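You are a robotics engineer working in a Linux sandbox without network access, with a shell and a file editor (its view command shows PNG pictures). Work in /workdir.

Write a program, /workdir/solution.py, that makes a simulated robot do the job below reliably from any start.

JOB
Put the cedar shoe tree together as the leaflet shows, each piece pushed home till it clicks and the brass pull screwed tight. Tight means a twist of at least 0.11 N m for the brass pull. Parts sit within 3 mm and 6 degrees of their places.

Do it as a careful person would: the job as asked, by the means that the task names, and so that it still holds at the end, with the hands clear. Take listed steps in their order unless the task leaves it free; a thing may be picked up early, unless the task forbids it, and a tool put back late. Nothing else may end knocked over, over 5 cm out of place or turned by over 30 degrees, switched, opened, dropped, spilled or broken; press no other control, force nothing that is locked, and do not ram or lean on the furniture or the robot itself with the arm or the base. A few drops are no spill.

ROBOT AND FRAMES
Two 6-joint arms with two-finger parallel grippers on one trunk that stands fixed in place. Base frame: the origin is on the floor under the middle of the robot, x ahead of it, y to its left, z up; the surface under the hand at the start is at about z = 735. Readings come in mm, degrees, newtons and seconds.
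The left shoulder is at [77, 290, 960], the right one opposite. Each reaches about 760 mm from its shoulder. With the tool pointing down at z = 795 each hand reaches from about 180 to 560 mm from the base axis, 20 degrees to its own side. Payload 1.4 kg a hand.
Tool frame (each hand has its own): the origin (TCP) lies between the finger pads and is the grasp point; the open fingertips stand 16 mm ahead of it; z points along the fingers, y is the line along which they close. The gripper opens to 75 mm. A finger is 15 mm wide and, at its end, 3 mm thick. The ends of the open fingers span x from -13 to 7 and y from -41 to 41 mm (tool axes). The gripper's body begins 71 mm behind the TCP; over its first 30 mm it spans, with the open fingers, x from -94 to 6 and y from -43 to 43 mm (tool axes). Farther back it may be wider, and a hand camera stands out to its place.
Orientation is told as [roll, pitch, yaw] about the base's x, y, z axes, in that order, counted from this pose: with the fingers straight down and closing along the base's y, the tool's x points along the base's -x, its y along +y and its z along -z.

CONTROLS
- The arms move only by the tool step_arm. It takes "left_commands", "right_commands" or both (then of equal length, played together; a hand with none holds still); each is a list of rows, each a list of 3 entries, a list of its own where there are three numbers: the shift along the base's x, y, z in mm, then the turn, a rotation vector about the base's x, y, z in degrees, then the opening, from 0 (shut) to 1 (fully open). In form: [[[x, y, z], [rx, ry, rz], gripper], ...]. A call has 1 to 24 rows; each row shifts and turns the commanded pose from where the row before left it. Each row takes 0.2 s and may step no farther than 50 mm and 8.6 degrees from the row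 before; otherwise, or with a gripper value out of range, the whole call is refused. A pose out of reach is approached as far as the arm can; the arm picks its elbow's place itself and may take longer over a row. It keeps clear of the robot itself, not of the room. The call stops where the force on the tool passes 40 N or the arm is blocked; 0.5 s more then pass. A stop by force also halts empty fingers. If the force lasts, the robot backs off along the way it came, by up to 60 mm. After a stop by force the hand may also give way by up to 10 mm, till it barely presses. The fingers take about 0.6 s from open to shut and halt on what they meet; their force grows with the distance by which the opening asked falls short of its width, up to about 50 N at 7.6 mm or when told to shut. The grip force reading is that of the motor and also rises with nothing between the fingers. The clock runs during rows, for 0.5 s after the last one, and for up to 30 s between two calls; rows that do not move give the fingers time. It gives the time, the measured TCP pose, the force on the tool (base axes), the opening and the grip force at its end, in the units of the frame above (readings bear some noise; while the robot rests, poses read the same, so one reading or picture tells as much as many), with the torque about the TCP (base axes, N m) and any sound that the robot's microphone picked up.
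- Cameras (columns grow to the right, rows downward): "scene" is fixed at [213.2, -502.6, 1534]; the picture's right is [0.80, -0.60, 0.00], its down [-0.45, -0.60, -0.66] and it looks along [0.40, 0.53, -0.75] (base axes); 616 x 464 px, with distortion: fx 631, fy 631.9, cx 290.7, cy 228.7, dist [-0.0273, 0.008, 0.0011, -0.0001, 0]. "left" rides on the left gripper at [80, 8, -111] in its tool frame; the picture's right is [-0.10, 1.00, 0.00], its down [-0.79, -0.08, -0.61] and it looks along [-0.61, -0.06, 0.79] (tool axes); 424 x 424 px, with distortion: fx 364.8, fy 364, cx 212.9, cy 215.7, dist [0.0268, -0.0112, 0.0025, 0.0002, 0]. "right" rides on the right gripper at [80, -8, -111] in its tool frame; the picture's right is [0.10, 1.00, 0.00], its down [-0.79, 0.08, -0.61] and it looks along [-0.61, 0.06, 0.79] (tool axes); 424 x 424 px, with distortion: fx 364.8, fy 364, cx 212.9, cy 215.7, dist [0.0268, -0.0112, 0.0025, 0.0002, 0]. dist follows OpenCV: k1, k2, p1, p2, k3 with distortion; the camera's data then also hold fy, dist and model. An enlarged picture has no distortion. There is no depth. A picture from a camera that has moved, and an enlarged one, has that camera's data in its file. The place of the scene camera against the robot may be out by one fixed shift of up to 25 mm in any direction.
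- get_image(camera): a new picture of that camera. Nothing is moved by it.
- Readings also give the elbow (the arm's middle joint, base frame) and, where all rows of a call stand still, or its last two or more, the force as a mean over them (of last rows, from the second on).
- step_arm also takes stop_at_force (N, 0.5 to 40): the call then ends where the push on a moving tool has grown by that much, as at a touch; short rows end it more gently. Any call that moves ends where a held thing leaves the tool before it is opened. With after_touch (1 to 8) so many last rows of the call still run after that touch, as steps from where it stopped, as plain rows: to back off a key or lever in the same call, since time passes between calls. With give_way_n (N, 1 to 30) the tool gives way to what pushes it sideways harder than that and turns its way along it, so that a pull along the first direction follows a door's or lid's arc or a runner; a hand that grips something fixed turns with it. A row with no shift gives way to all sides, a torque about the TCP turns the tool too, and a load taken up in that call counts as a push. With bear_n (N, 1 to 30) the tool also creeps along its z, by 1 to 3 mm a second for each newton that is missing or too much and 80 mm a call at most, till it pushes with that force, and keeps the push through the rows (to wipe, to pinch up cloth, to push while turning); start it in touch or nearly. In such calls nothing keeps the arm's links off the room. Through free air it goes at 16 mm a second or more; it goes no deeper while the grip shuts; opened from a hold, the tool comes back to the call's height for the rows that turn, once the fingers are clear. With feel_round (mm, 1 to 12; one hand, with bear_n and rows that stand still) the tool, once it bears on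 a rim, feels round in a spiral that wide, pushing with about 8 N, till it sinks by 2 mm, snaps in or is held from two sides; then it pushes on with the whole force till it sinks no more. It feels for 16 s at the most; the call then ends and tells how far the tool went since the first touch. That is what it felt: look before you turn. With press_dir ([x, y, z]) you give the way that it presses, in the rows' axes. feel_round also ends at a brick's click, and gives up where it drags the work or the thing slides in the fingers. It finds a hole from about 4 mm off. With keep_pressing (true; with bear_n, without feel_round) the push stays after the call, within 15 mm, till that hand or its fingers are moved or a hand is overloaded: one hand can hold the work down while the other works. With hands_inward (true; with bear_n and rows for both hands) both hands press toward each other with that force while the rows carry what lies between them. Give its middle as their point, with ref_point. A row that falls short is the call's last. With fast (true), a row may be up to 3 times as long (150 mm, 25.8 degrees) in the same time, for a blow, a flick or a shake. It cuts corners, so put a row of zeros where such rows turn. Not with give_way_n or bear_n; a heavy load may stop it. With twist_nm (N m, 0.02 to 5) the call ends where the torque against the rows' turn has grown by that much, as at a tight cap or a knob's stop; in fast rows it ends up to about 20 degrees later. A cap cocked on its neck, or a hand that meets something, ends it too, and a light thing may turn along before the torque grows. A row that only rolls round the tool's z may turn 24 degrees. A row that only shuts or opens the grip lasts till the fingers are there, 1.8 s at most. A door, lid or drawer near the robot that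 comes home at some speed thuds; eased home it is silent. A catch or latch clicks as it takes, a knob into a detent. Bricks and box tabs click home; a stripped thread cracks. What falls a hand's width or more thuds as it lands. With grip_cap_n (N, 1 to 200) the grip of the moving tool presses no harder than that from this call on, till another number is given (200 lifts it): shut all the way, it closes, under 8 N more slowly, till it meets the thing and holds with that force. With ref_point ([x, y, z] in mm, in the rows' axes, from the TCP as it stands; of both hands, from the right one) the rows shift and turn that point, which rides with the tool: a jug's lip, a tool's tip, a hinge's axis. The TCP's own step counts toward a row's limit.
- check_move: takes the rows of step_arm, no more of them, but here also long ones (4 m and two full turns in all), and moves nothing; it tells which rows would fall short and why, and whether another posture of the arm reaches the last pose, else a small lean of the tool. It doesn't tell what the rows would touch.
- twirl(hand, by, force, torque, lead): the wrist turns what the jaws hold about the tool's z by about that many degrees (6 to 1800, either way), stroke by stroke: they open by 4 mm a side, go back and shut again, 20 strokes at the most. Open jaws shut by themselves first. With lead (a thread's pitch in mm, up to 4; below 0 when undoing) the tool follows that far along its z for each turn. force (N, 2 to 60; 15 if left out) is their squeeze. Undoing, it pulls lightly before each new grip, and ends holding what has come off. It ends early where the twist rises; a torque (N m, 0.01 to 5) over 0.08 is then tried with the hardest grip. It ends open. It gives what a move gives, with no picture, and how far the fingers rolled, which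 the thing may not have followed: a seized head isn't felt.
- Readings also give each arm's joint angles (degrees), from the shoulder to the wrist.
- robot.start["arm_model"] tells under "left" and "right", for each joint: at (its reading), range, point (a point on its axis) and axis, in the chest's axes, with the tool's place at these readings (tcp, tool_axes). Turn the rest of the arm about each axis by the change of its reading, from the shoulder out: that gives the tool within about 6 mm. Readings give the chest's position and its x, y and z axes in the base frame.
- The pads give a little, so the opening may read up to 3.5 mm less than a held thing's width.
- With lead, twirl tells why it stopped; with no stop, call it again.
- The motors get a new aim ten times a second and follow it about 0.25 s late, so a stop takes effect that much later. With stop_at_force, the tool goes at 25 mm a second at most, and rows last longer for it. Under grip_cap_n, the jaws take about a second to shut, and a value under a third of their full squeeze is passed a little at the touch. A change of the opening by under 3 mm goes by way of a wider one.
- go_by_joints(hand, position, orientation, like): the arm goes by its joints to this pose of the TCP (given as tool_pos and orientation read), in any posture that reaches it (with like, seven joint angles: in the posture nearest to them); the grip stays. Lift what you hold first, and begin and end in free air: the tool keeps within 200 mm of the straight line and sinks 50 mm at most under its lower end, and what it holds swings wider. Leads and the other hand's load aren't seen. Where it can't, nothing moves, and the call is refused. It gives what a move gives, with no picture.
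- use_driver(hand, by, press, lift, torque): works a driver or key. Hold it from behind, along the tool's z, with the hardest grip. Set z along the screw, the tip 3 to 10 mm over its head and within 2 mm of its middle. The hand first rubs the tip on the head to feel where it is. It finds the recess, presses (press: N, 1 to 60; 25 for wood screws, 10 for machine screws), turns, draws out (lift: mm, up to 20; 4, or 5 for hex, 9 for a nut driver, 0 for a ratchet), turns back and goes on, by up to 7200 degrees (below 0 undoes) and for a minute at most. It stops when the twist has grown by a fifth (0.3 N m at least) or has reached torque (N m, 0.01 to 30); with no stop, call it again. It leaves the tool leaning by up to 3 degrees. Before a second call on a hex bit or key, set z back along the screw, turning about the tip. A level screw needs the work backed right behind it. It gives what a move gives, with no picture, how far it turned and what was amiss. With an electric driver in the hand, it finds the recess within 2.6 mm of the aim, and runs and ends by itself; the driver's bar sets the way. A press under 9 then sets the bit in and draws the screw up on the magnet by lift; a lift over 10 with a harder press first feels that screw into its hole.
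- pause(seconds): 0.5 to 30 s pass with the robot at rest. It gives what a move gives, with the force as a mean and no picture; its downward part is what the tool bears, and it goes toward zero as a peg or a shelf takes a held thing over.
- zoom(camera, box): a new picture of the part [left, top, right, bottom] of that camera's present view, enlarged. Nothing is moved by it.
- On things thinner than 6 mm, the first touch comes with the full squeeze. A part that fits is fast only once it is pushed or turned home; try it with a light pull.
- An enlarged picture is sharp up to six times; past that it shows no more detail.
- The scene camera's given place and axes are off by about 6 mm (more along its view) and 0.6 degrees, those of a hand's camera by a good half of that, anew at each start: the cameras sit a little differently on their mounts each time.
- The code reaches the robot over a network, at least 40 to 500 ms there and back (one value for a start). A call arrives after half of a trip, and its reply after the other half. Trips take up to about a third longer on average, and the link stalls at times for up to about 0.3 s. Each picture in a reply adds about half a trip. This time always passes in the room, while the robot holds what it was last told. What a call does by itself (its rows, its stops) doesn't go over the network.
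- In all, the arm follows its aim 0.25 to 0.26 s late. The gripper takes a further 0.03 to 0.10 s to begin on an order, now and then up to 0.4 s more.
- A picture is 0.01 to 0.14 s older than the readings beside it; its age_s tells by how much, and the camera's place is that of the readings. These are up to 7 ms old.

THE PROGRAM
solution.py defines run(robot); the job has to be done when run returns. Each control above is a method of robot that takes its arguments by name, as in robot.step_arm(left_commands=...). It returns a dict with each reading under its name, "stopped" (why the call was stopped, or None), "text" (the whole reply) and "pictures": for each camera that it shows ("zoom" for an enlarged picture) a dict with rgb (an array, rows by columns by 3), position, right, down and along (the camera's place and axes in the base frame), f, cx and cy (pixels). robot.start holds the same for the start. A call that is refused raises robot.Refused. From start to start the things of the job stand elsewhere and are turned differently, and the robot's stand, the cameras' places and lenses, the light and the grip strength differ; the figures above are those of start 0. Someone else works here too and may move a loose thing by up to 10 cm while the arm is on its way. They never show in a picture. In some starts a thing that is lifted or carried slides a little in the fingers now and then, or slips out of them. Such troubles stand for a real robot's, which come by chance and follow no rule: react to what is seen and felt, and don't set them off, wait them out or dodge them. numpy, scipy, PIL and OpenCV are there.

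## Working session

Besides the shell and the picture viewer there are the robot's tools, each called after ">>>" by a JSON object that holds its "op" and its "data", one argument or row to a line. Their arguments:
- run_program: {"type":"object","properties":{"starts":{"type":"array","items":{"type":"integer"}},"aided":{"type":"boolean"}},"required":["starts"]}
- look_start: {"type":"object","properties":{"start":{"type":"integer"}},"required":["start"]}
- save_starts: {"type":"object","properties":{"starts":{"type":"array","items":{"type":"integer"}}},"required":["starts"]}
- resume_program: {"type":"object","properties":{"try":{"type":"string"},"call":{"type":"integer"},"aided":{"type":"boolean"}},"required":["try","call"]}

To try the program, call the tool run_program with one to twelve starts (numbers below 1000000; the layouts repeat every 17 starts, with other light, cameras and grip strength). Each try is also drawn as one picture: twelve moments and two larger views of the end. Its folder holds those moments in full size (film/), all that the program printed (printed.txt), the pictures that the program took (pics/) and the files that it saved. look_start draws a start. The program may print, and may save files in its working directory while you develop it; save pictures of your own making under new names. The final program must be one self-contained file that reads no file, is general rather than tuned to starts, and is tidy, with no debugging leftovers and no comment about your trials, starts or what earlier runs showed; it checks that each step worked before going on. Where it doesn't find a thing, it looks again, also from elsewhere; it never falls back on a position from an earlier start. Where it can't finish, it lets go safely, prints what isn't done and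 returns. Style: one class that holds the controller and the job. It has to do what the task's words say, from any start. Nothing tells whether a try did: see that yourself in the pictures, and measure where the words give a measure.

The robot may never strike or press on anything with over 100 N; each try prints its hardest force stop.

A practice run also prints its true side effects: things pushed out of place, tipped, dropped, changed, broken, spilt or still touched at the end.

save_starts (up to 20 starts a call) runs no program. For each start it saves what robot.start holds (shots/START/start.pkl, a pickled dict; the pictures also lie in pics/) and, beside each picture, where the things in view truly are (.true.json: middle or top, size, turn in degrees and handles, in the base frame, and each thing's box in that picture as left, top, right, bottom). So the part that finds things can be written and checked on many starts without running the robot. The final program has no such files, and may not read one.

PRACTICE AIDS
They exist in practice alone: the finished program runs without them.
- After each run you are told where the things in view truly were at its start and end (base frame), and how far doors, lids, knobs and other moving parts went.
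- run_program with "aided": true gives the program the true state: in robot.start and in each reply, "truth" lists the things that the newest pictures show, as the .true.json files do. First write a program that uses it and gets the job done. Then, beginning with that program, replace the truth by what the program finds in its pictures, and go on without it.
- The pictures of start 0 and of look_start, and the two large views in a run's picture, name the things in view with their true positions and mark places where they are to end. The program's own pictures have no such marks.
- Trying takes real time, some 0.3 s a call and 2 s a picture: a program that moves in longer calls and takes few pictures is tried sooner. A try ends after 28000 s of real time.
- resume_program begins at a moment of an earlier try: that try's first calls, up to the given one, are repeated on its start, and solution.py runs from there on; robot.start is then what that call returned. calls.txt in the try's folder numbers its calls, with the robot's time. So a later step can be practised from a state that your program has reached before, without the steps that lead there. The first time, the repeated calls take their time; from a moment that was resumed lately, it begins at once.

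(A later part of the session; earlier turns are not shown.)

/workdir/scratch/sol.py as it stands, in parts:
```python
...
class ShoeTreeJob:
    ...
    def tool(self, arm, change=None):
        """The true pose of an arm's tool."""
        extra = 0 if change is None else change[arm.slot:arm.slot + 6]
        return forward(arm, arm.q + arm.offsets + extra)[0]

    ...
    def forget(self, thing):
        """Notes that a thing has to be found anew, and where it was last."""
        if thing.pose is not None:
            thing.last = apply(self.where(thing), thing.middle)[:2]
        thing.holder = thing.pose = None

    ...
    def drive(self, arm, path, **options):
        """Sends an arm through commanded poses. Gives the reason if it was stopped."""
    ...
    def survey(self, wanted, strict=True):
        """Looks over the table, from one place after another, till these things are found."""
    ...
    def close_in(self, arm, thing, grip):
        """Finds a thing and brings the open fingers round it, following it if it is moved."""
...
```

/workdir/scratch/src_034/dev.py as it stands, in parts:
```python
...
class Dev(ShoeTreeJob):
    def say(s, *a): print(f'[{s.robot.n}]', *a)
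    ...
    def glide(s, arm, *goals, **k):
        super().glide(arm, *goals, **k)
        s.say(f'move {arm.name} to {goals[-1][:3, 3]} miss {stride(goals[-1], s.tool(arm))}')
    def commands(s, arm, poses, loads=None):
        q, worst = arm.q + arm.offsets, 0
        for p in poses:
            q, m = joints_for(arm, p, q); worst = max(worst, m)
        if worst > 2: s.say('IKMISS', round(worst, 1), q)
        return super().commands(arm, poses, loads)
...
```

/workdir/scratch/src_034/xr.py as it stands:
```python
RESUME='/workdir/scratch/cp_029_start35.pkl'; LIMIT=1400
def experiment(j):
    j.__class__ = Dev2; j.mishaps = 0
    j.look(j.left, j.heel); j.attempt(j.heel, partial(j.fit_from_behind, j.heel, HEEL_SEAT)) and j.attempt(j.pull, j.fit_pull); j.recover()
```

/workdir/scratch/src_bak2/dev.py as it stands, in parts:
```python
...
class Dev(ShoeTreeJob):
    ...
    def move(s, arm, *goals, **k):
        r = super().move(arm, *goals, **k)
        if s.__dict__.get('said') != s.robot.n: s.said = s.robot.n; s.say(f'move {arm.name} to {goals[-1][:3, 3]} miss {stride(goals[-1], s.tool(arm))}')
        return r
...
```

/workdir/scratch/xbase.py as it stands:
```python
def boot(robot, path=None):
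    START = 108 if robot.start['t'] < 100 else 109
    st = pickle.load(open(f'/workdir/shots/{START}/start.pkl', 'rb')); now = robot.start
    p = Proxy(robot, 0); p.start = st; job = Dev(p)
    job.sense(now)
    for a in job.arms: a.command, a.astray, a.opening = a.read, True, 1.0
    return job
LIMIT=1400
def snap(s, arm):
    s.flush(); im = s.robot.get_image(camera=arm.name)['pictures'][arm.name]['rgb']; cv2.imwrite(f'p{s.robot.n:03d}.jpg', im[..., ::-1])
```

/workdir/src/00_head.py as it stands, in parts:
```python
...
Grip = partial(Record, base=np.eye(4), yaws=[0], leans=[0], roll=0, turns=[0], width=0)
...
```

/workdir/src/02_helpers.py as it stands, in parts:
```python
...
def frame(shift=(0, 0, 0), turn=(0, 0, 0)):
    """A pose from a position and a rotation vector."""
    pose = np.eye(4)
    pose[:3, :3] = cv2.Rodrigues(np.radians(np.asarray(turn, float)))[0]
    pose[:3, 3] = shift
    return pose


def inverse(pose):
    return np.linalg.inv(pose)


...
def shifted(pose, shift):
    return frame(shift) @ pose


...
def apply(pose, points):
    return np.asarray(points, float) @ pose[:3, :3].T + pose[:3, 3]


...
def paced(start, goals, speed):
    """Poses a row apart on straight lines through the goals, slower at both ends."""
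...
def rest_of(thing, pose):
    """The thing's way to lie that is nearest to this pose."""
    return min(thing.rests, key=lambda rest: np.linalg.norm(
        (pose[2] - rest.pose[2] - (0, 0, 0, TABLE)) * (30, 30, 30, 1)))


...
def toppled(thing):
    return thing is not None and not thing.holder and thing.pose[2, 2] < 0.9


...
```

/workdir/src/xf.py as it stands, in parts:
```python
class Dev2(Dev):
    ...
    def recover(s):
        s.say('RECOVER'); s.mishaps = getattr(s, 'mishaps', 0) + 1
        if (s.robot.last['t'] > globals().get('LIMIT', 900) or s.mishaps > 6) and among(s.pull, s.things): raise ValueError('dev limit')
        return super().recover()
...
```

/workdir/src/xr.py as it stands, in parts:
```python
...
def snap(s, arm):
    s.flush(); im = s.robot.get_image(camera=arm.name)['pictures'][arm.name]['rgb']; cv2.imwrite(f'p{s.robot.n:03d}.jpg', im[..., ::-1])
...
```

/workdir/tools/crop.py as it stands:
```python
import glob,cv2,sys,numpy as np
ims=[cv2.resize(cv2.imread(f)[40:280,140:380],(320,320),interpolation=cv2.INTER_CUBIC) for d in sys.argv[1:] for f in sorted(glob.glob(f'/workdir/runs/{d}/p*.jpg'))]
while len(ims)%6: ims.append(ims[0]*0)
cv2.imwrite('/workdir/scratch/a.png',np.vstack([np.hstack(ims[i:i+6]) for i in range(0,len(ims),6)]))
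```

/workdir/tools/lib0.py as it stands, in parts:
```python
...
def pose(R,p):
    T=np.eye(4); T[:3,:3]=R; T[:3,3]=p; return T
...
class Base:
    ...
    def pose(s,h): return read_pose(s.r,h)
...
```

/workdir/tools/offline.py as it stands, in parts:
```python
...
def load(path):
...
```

```bash
cd /workdir; d=$(ls runs | tail -1); grep -h -E "STEP|TRIAL|Error" runs/$d/log.txt | sed 's/np.float64//g' | cut -c1-200; python3 tools/crop.py $d; python3 -c "
import cv2; im=cv2.imread('/workdir/scratch/a.png'); cv2.imwrite('/workdir/scratch/a.png',cv2.resize(im,None,fx=.6,fy=.6,interpolation=cv2.INTER_AREA))"
```

```text
[15] STEP -18 26.2 ((-0.4), (26.0)) 0 [1.2, -0.6, 2.1]
[17] STEP -8 25.9 ((4.0), (26.6)) 0 [2.1, 1.9, 1.6]
[19] STEP 11 25.2 ((12.3), (25.8)) 0 [0.9, 1.4, 2.0]
[21] STEP 33 20.8 ((18.8), (18.5)) 0 [3.8, 2.0, -0.2]
[23] STEP 32 15.4 ((15.6), (14.1)) 0 [-1.2, 0.0, -0.1]
[25] STEP 39 8.5 ((12.9), (7.6)) 4 [-0.9, 0.0, 0.8]
[28] TRIAL 5 2.5 12 -> 90 [ 457.2 -131.1  718.7]
[39] STEP -20 26.3 ((-0.3), (25.8)) 0 [0.5, 0.0, 1.9]
[41] STEP 12 25.1 ((13.6), (25.6)) 0 [-3.4, 0.1, -0.1]
[43] STEP 40 20.1 ((21.5), (16.4)) 0 [2.0, 1.0, 0.6]
[45] STEP 20 11.8 ((12.5), (12.1)) 0 [4.6, 1.8, -1.1]
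[48] TRIAL 6 3 16 -> 90 [ 453.  -131.8  718.6]
[58] STEP -16 25.7 ((-0.8), (25.7)) 0 [-0.2, -0.8, 2.0]
[60] STEP -3 24.8 ((5.2), (25.7)) 0 [2.7, 1.1, -0.1]
[62] STEP 6 24.3 ((8.9), (25.2)) 0 [0.8, 0.4, 1.9]
[64] STEP 12 24.4 ((11.5), (24.9)) 0 [1.9, 0.8, 1.4]
[66] STEP 19 24.3 ((14.3), (24.1)) 0 [1.2, 0.7, 2.8]
[68] STEP 23 24.2 ((16.1), (23.3)) 0 [0.3, 0.4, 1.9]
[70] STEP 31 21.8 ((17.7), (19.7)) 0 [1.8, 0.2, -0.4]
[72] STEP 31 18.6 ((16.2), (16.9)) 0 [-0.1, 0.9, 0.1]
[74] STEP 37 13.5 ((14.6), (11.8)) 4 [-5.0, -2.0, 1.5]
[77] TRIAL 4 2 10 -> 90 [ 456.1 -133.1  718.7]
```

View /workdir/scratch/a.png

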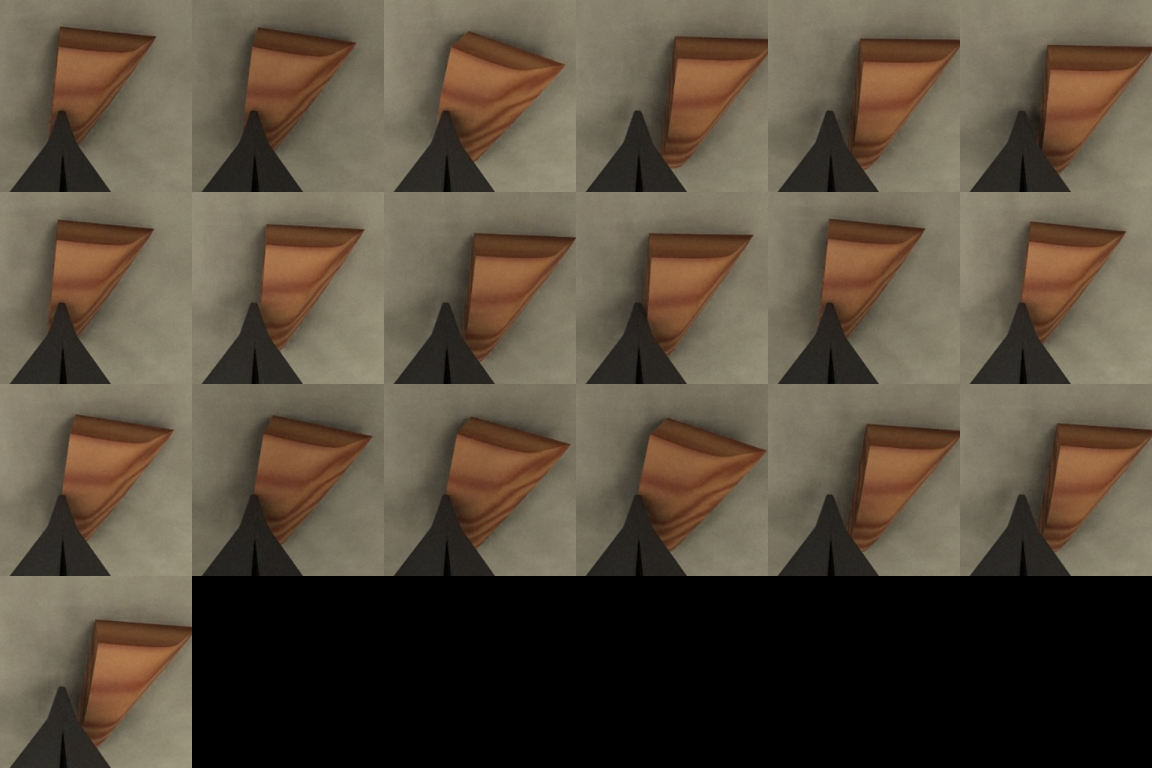

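```bash
cd /workdir && cp scratch/xbase.py src/xr.py && cat >> src/xr.py <<'E'
def trial(self, inboard, press, tilt, gap, steps):
    wing, rest = self.wing, rest_of(self.wing, self.wing.pose); arm = self.right
    edge = apply(rest.pose, (37, -40.7 if rest.side > 0 else -16, 0))
    flat = inverse(rest.pose) @ frame(edge * [1, 1, 0], (0, 0, -rest.side))
    base = flat @ frame((-inboard, 0, edge[2] + 7), (0, tilt, 0)) @ frame((-gap / 2 - 2.5, 0, 0))
    grip = Grip(base=base, tip=(0, 0, 0), leans=(10, 20, 0, 30), clearance=50, gap=gap, width=gap, turns=(90, -90, 75, 105, -75, -105))
    grasp = self.close_in(arm, wing, grip)
    B = wing.pose @ flat; start = wing.pose @ grasp.pose
    track = np.array([(0, 0, 30), (24, 0, 25), (37, 0, 24), (53, 0, 22), (66, 0, 16)])[int(rest.side > 0):]
    goals = [shifted(start, B[:3, :3] @ (s - (track[0, 0], 0, edge[2] + 7.5))) for s in track]
    self.glide(arm, goals[0], speed=3); snap(self, arm)
    self.say('STEP', apply(inverse(B) @ self.tool(arm), (0, 0, 16)), self.robot.last['right_force'])
    poses = goals[:1] + paced(goals[0], goals[1:], 2.5)
    path = self.commands(arm, poses, [(np.array([0, 0, -press]), apply(pose, (0, 0, 16))) for pose in poses])
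    for i in range(0, len(path), steps):
        self.drive(arm, path[i:i + steps]); snap(self, arm)
        self.say('STEP', apply(inverse(B) @ self.tool(arm), (0, 0, 16)), self.robot.last['right_force'])
    self.move(arm, shifted(self.tool(arm), B[:3, :3] @ (12, 0, 8)), shifted(self.tool(arm), B[:3, :3] @ (30, 0, 60)), speed=12)
    self.forget(wing); self.survey([wing]); self.say('TRIAL', inboard, press, tilt, gap, '->', rest_of(wing, wing.pose).tilt, wing.pose[:3, 3])
def experiment(j):
    j.__class__ = Dev2; j.mishaps = 0; self = j
    j.recover(); j.wing.last = np.array([450., -170.])
    j.survey([j.wing])
    for args in [(2, 2, 24, 14, 3), (2, 2, 24, 10, 3), (2, 1.5, 18, 12, 3)] if rest_of(j.wing, j.wing.pose).side > 0 else [(-1, 2, 24, 14, 3), (-1, 2, 24, 10, 3)]:
        if toppled(j.wing): trial(j, *args)
E
tools/build.sh src/dev.py src/xf.py src/xr.py
```

```text
(no output)
```

>>> {"op": "resume_program", "data": {
  "try": "034_start108",
  "call": 45
}}

```text
start 108: the program ran to its end; ended at 135 s after 32 calls; force stops 0; side effects: none; picture: runs/046_start108/film.png
truly, at the start (base frame, mm): cedar toe block middle [499.0, -49.0, 761.0], turned -168.0 degrees; cedar side wing middle [484.0, -184.0, 759.0], turned -12.0 degrees; brass tube middle [361.0, 142.0, 753.0], turned 142.0 degrees; brass tube middle [392.0, 117.0, 753.0], turned 142.0 degrees; cedar heel block middle [517.0, 211.0, 760.0], turned 32.0 degrees; brass pull middle [580.0, 14.0, 749.0], turned 82.0 degrees; tube rest middle [377.0, 129.0, 744.0], turned -128.0 degrees; pivot pin middle [380.0, 328.0, 759.0], turned 180.0 degrees; last pin middle [380.0, 380.0, 773.0], turned 180.0 degrees; pin block middle [380.0, 380.0, 749.0], turned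 -90.0 degrees; pivot pin middle [380.0, 432.0, 759.0], turned 180.0 degrees; knurled nut middle [455.0, 375.0, 744.0], turned 180.0 degrees; tie bar middle [517.0, 375.0, 740.0], turned -88.0 degrees; height ring middle [455.0, 435.0, 741.0], turned 180.0 degrees
truly, at the end (base frame, mm): cedar toe block middle [319.0, -208.0, 761.0], turned -178.0 degrees; cedar side wing middle [462.0, -180.0, 759.0], turned -24.0 degrees; brass tube middle [361.0, 142.0, 753.0], turned 142.0 degrees; brass tube middle [392.0, 117.0, 753.0], turned 142.0 degrees; cedar heel block middle [517.0, 211.0, 760.0], turned 32.0 degrees; brass pull middle [580.0, 14.0, 749.0], turned 82.0 degrees; last pin middle [380.0, 380.0, 773.0], turned 180.0 degrees; pivot pin middle [380.0, 432.0, 759.0], turned 180.0 degrees; pin block middle [380.0, 380.0, 749.0], turned -90.0 degrees; knurled nut middle [455.0, 375.0, 744.0], turned 180.0 degrees; height ring middle [455.0, 435.0, 741.0], turned 180.0 degrees; tie bar middle [517.0, 375.0, 740.0], turned -88.0 degrees; tube rest middle [377.0, 129.0, 744.0], turned -128.0 degrees; clamp arm middle [448.0, 746.0, 748.0], turned -93.0 degrees
[32] CHECKPOINT end t 134.0
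```

>>> {"op": "resume_program", "data": {
  "try": "034_start109",
  "call": 70
}}

```text
start 109: the program ran to its end; ended at 212 s after 47 calls; force stops 0; side effects: none; picture: runs/047_start109/film.png
truly, at the start (base frame, mm): cedar toe block middle [599.0, -149.0, 761.0], turned -168.0 degrees; cedar side wing middle [504.0, -201.0, 759.0], turned -12.0 degrees; brass tube middle [398.0, -2.0, 753.0], turned 174.0 degrees; brass tube middle [437.0, -6.0, 753.0], turned 174.0 degrees; cedar heel block middle [488.0, 148.0, 760.0], turned -15.0 degrees; brass pull middle [532.0, -291.0, 749.0], turned -12.0 degrees; tube rest middle [418.0, -4.0, 744.0], turned -96.0 degrees; pivot pin middle [480.0, 228.0, 759.0], turned 180.0 degrees; last pin middle [480.0, 280.0, 773.0], turned 180.0 degrees; pin block middle [480.0, 280.0, 749.0], turned -90.0 degrees; pivot pin middle [480.0, 332.0, 759.0], turned 180.0 degrees; knurled nut middle [555.0, 275.0, 744.0], turned 180.0 degrees
truly, at the end (base frame, mm): cedar toe block middle [306.0, 110.0, 761.0], turned -164.0 degrees; cedar side wing middle [427.0, -207.0, 759.0], turned -78.0 degrees; brass tube middle [398.0, -2.0, 753.0], turned 174.0 degrees; brass tube middle [437.0, -6.0, 753.0], turned 174.0 degrees; cedar heel block middle [488.0, 148.0, 760.0], turned -15.0 degrees; brass pull middle [532.0, -291.0, 749.0], turned -12.0 degrees; pivot pin middle [480.0, 332.0, 759.0], turned 180.0 degrees; last pin middle [480.0, 280.0, 773.0], turned 180.0 degrees; pin block middle [480.0, 280.0, 749.0], turned -90.0 degrees; pivot pin middle [480.0, 228.0, 759.0], turned 180.0 degrees; height ring middle [555.0, 335.0, 741.0], turned 180.0 degrees; tube rest middle [418.0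, -4.0, 744.0], turned -96.0 degrees; knurled nut middle [555.0, 275.0, 744.0], turned 180.0 degrees; tie bar middle [617.0, 275.0, 740.0], turned -88.0 degrees; clamp arm middle [548.0, 646.0, 748.0], turned -93.0 degrees
RuntimeError: the right hand fell 38 mm short of its goal
[47] CHECKPOINT end t 212.4
```

```bash
cd /workdir; d=$(ls runs | tail -2); for r in $d; do grep -h -E "STEP|TRIAL|Error" runs/$r/log.txt | cut -c1-200; done; sed -i 's/\[40:280,140:380\],(320,320)/[20:300,90:370],(240,240)/; s/%6/%8/; s/i+6/i+8/; s/,6)\]/,8)]/' tools/crop.py; python3 tools/crop.py $d
```

```text
[15] STEP [-13.    1.3  31.9] [-1.0, -0.6, 1.9]
[17] STEP [-11.6   1.8  32.1] [2.6, 1.4, 2.6]
[19] STEP [-2.1  1.1 30.3] [-0.5, 0.7, 3.0]
[21] STEP [ 4.7  1.1 28. ] [1.5, 0.1, 2.0]
[23] STEP [17.9  0.5 24.4] [1.5, -0.2, -0.2]
[25] STEP [30.6 -1.2 16.8] [-0.6, 1.2, 0.8]
[27] STEP [38.7 -2.1 13.1] [1.2, 0.1, -0.5]
[29] STEP [42.3 -2.2 11.9] [0.5, 0.5, -0.6]
[32] TRIAL 2 2 24 14 -> 0 [ 472.2 -115.   735. ]
[17] STEP [-7.7 -0.3 34.9] [0.1, 1.0, 0.7]
[19] STEP [ 0.  -1.6 30.7] [-2.9, 0.1, 0.8]
[21] STEP [ 7.5 -0.5 26.6] [-0.9, 0.8, 0.5]
[23] STEP [13.8 -0.  25.5] [-2.9, 1.2, 1.2]
[25] STEP [19.6 -0.2 26. ] [-2.2, -0.4, 0.9]
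[27] STEP [26.7 -0.2 25.4] [-5.1, -0.5, 1.1]
[29] STEP [33.  -0.3 25.7] [-2.9, -0.5, 0.7]
[31] STEP [41.3  0.5 25.6] [-1.9, 0.2, 0.5]
[33] STEP [49.7  1.1 20.6] [2.3, 0.5, -1.3]
[35] STEP [56.2  0.1 16.2] [-2.8, -0.7, 1.0]
[37] STEP [62.1  0.6 12.6] [-2.6, -1.3, 0.8]
    self.forget(wing); self.survey([wing]); self.say('TRIAL', inboard, press, tilt, gap, '->', rest_of(wing, wing.pose).tilt, wing.pose[:3, 3])
RuntimeError: the right hand fell 38 mm short of its goal
```

View /workdir/scratch/a.png

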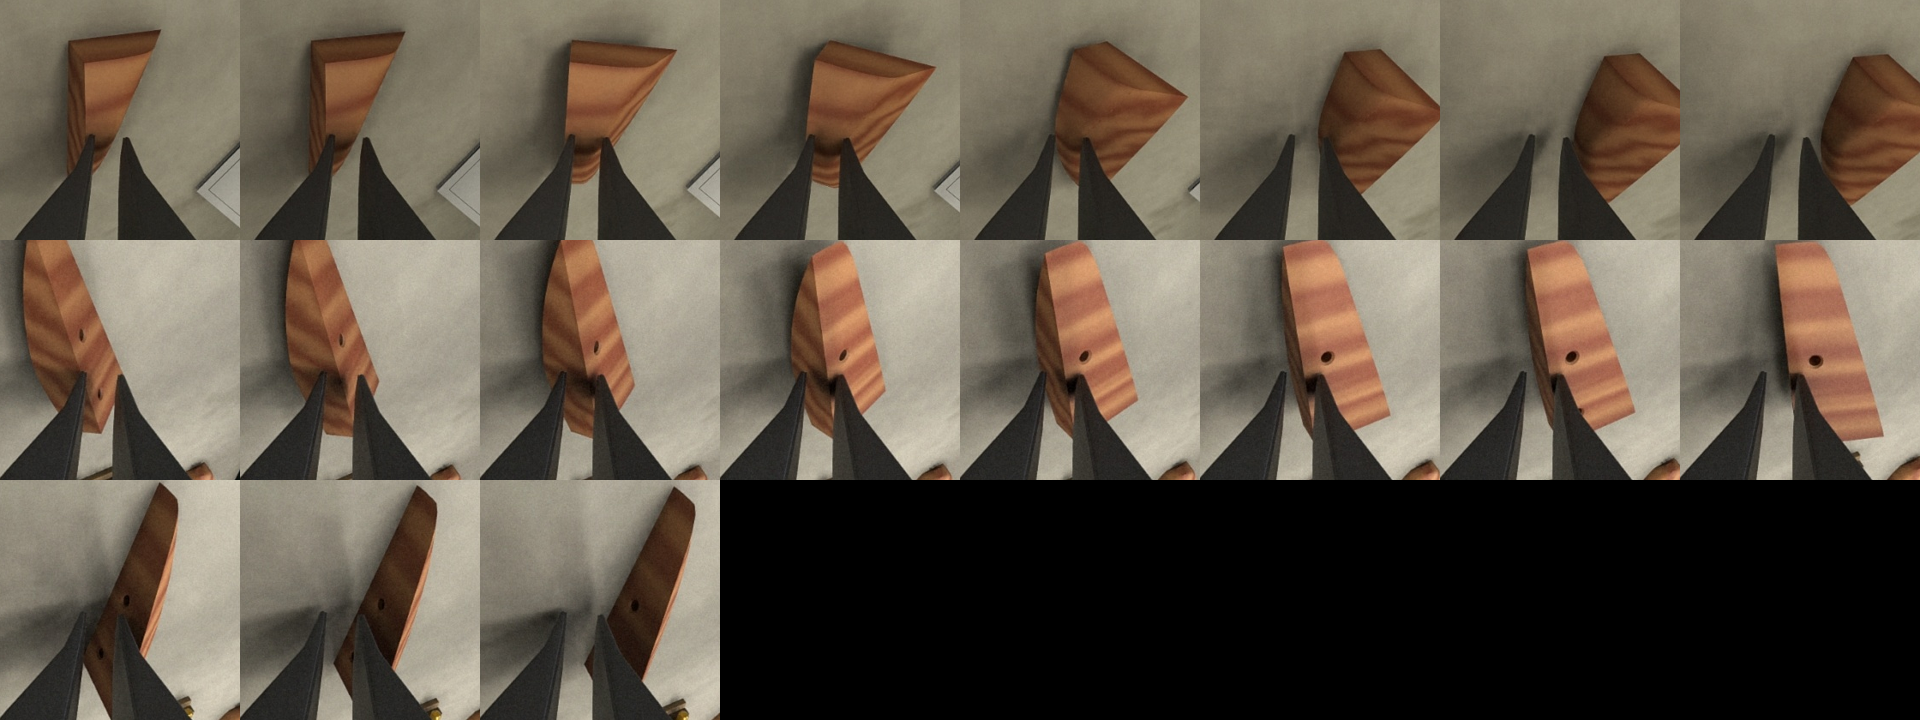

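```bash
cd /workdir && tail -32 runs/047_start109/log.txt | cut -c1-330; python3 - <<'E'
import pickle,numpy as np
L=pickle.load(open('/workdir/runs/047_start109/log.pkl','rb'))
for i,(n,kw,o) in enumerate(L,1):
    if i>=35 and n=='step_arm': print(i,len(kw['right_commands']),o['right_tool_pos'],o['right_orientation'],o['right_joint angles'],o['right_force'])
print(pickle.load(open('/workdir/shots/109/start.pkl','rb'))['arm_model']['right']['range'])
E
```

```text
[33] STEP [49.7  1.1 20.6] [2.3, 0.5, -1.3]
[35] STEP [56.2  0.1 16.2] [-2.8, -0.7, 1.0]
[37] STEP [62.1  0.6 12.6] [-2.6, -1.3, 0.8]
[37] IKMISS 3.7 [  6.1  64.7  45.3  88.   71.4 -67.1]
[38] move right to [ 475.8 -241.1  818.8] miss [ 26.2   2.3 -12.6   0.7  -7.6  -0.5]
[39] IKMISS 3.7 [  6.1  64.7  45.3  88.   71.4 -67.1]
[40] move right to [ 475.8 -241.1  818.8] miss [ 16.3   3.2 -10.4   0.5  -5.9  -0. ]
[41] IKMISS 3.7 [  6.1  64.7  45.3  88.   71.4 -67.1]
[42] move right to [ 475.8 -241.1  818.8] miss [-5.  -1.4 -7.3  0.1 -2.2 -0.1]
  [44] step_arm: right hand out of reach, approached as far as the arm can: row 4 (row 4: joint 4 at its end (1 is at the shoulder); short by 13.0 mm and 0.0 degrees) 
[44] move right to [ 319.8 -238.9  961.8] miss [137.2  -2.6 -64.   22.8   1.2  55.2]
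[46] move right to [ 319.8 -238.9  961.8] miss [-36.2  -2.6  11.6   6.8   5.5  -3. ]
Traceback (most recent call last):
  File "solution.py", line 1762, in run
    try: experiment(job)
         ~~~~~~~~~~^^^^^
  File "solution.py", line 1832, in experiment
    if toppled(j.wing): trial(j, *args)
                        ~~~~~^^^^^^^^^^
  File "solution.py", line 1826, in trial
    self.forget(wing); self.survey([wing]); self.say('TRIAL', inboard, press, tilt, gap, '->', rest_of(wing, wing.pose).tilt, wing.pose[:3, 3])
                       ~~~~~~~~~~~^^^^^^^^
  File "solution.py", line 1069, in survey
    self.travel(arm, self.lookout(arm, spot), height=170)
    ~~~~~~~~~~~^^^^^^^^^^^^^^^^^^^^^^^^^^^^^^^^^^^^^^^^^^
  File "solution.py", line 1001, in travel
    return self.move(arm, *self.arc(arm, first, last), goal)
           ~~~~~~~~~^^^^^^^^^^^^^^^^^^^^^^^^^^^^^^^^^^^^^^^^
  File "solution.py", line 992, in move
    raise Trouble(f"the {arm.name} hand fell {misses[-1]:.0f} mm short of its goal")
RuntimeError: the right hand fell 38 mm short of its goal
[47] CHECKPOINT end t 212.4
36 3 [472.0, -214.7, 751.2] [18.5, -13.8, 75.1] [9.4, 61.9, 0.0, 64.4, 65.6, 70.3, -70.0] [-2.6, -1.3, 0.8]
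38 19 [529.1, -220.0, 801.8] [11.1, -16.5, 76.5] [7.8, 65.0, 0.0, 44.9, 74.9, 70.7, -71.1] [-2.1, 0.5, -1.6]
39 1 [529.2, -220.0, 801.8] [11.1, -16.5, 76.5] [7.8, 65.0, 0.0, 44.9, 74.9, 70.7, -71.1] [-2.7, 0.1, -2.0]
40 14 [519.0, -219.3, 803.1] [12.7, -15.8, 76.5] [8.1, 64.0, 0.0, 46.9, 75.6, 70.8, -71.3] [-3.9, 0.4, -1.7]
41 1 [519.0, -219.3, 803.1] [12.7, -15.8, 76.5] [8.1, 64.0, 0.0, 46.9, 75.6, 70.8, -71.3] [-4.1, 0.6, -2.9]
42 12 [497.5, -224.8, 804.3] [16.3, -14.4, 75.5] [7.8, 61.7, 0.0, 51.8, 76.8, 70.9, -71.4] [-1.4, 0.7, -1.7]
43 1 [497.5, -224.8, 804.4] [16.3, -14.4, 75.5] [7.8, 61.7, 0.0, 51.8, 76.8, 70.9, -71.4] [-1.4, 0.1, -1.8]
44 18 [484.1, -224.1, 893.6] [10.9, -16.1, 74.9] [8.1, 46.4, 0.0, 58.6, 79.0, 71.0, -69.0] [5.1, 0.7, -1.7]
45 1 [483.9, -223.9, 893.2] [11.0, -16.1, 74.9] [8.1, 46.5, 0.0, 58.6, 79.1, 71.0, -69.0] [-0.6, 0.0, -1.3]
46 14 [308.0, -230.7, 969.0] [8.1, -1.3, 16.8] [11.3, 5.8, 0.0, 101.1, 72.6, 81.9, -5.6] [1.8, -0.7, 0.4]
47 1 [308.0, -230.7, 969.0] [8.0, -1.3, 16.8] [11.3, 5.8, 0.0, 101.1, 72.6, 81.9, -5.6] [1.6, -0.6, 0.0]
[[-148.0, 173.0], [-88.0, 118.0], [0.0, 0.0], [2.0, 175.0], [-88.0, 88.0], [2.0, 178.0], [-118.0, 118.0]]
```

```bash
cd /workdir; ls; wc -l src/*.py; cat tools/build.sh
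```

```text
pics
runs
scratch
shots
solution.py
src
start0
tools
   110 src/00_head.py
   320 src/02_helpers.py
   392 src/03_core.py
   183 src/04_move.py
   263 src/05_job.py
   367 src/06_steps.py
   103 src/dev.py
     8 src/x1.py
    13 src/x10.py
    19 src/x11.py
    27 src/x12.py
    32 src/x13.py
    24 src/x2.py
    18 src/x3.py
    20 src/x4.py
    18 src/x5.py
    34 src/x6.py
    21 src/x7.py
    58 src/x8.py
    17 src/x9.py
    25 src/xf.py
    33 src/xlib.py
    35 src/xr.py
  2140 total
#!/bin/sh
# usage: build.sh [dev files...]  -> solution.py
cd /workdir
cat src/00_head.py src/shapes.txt src/02_helpers.py src/03_core.py src/04_move.py src/05_job.py src/06_steps.py "$@" > ${OUT:-solution.py}
```

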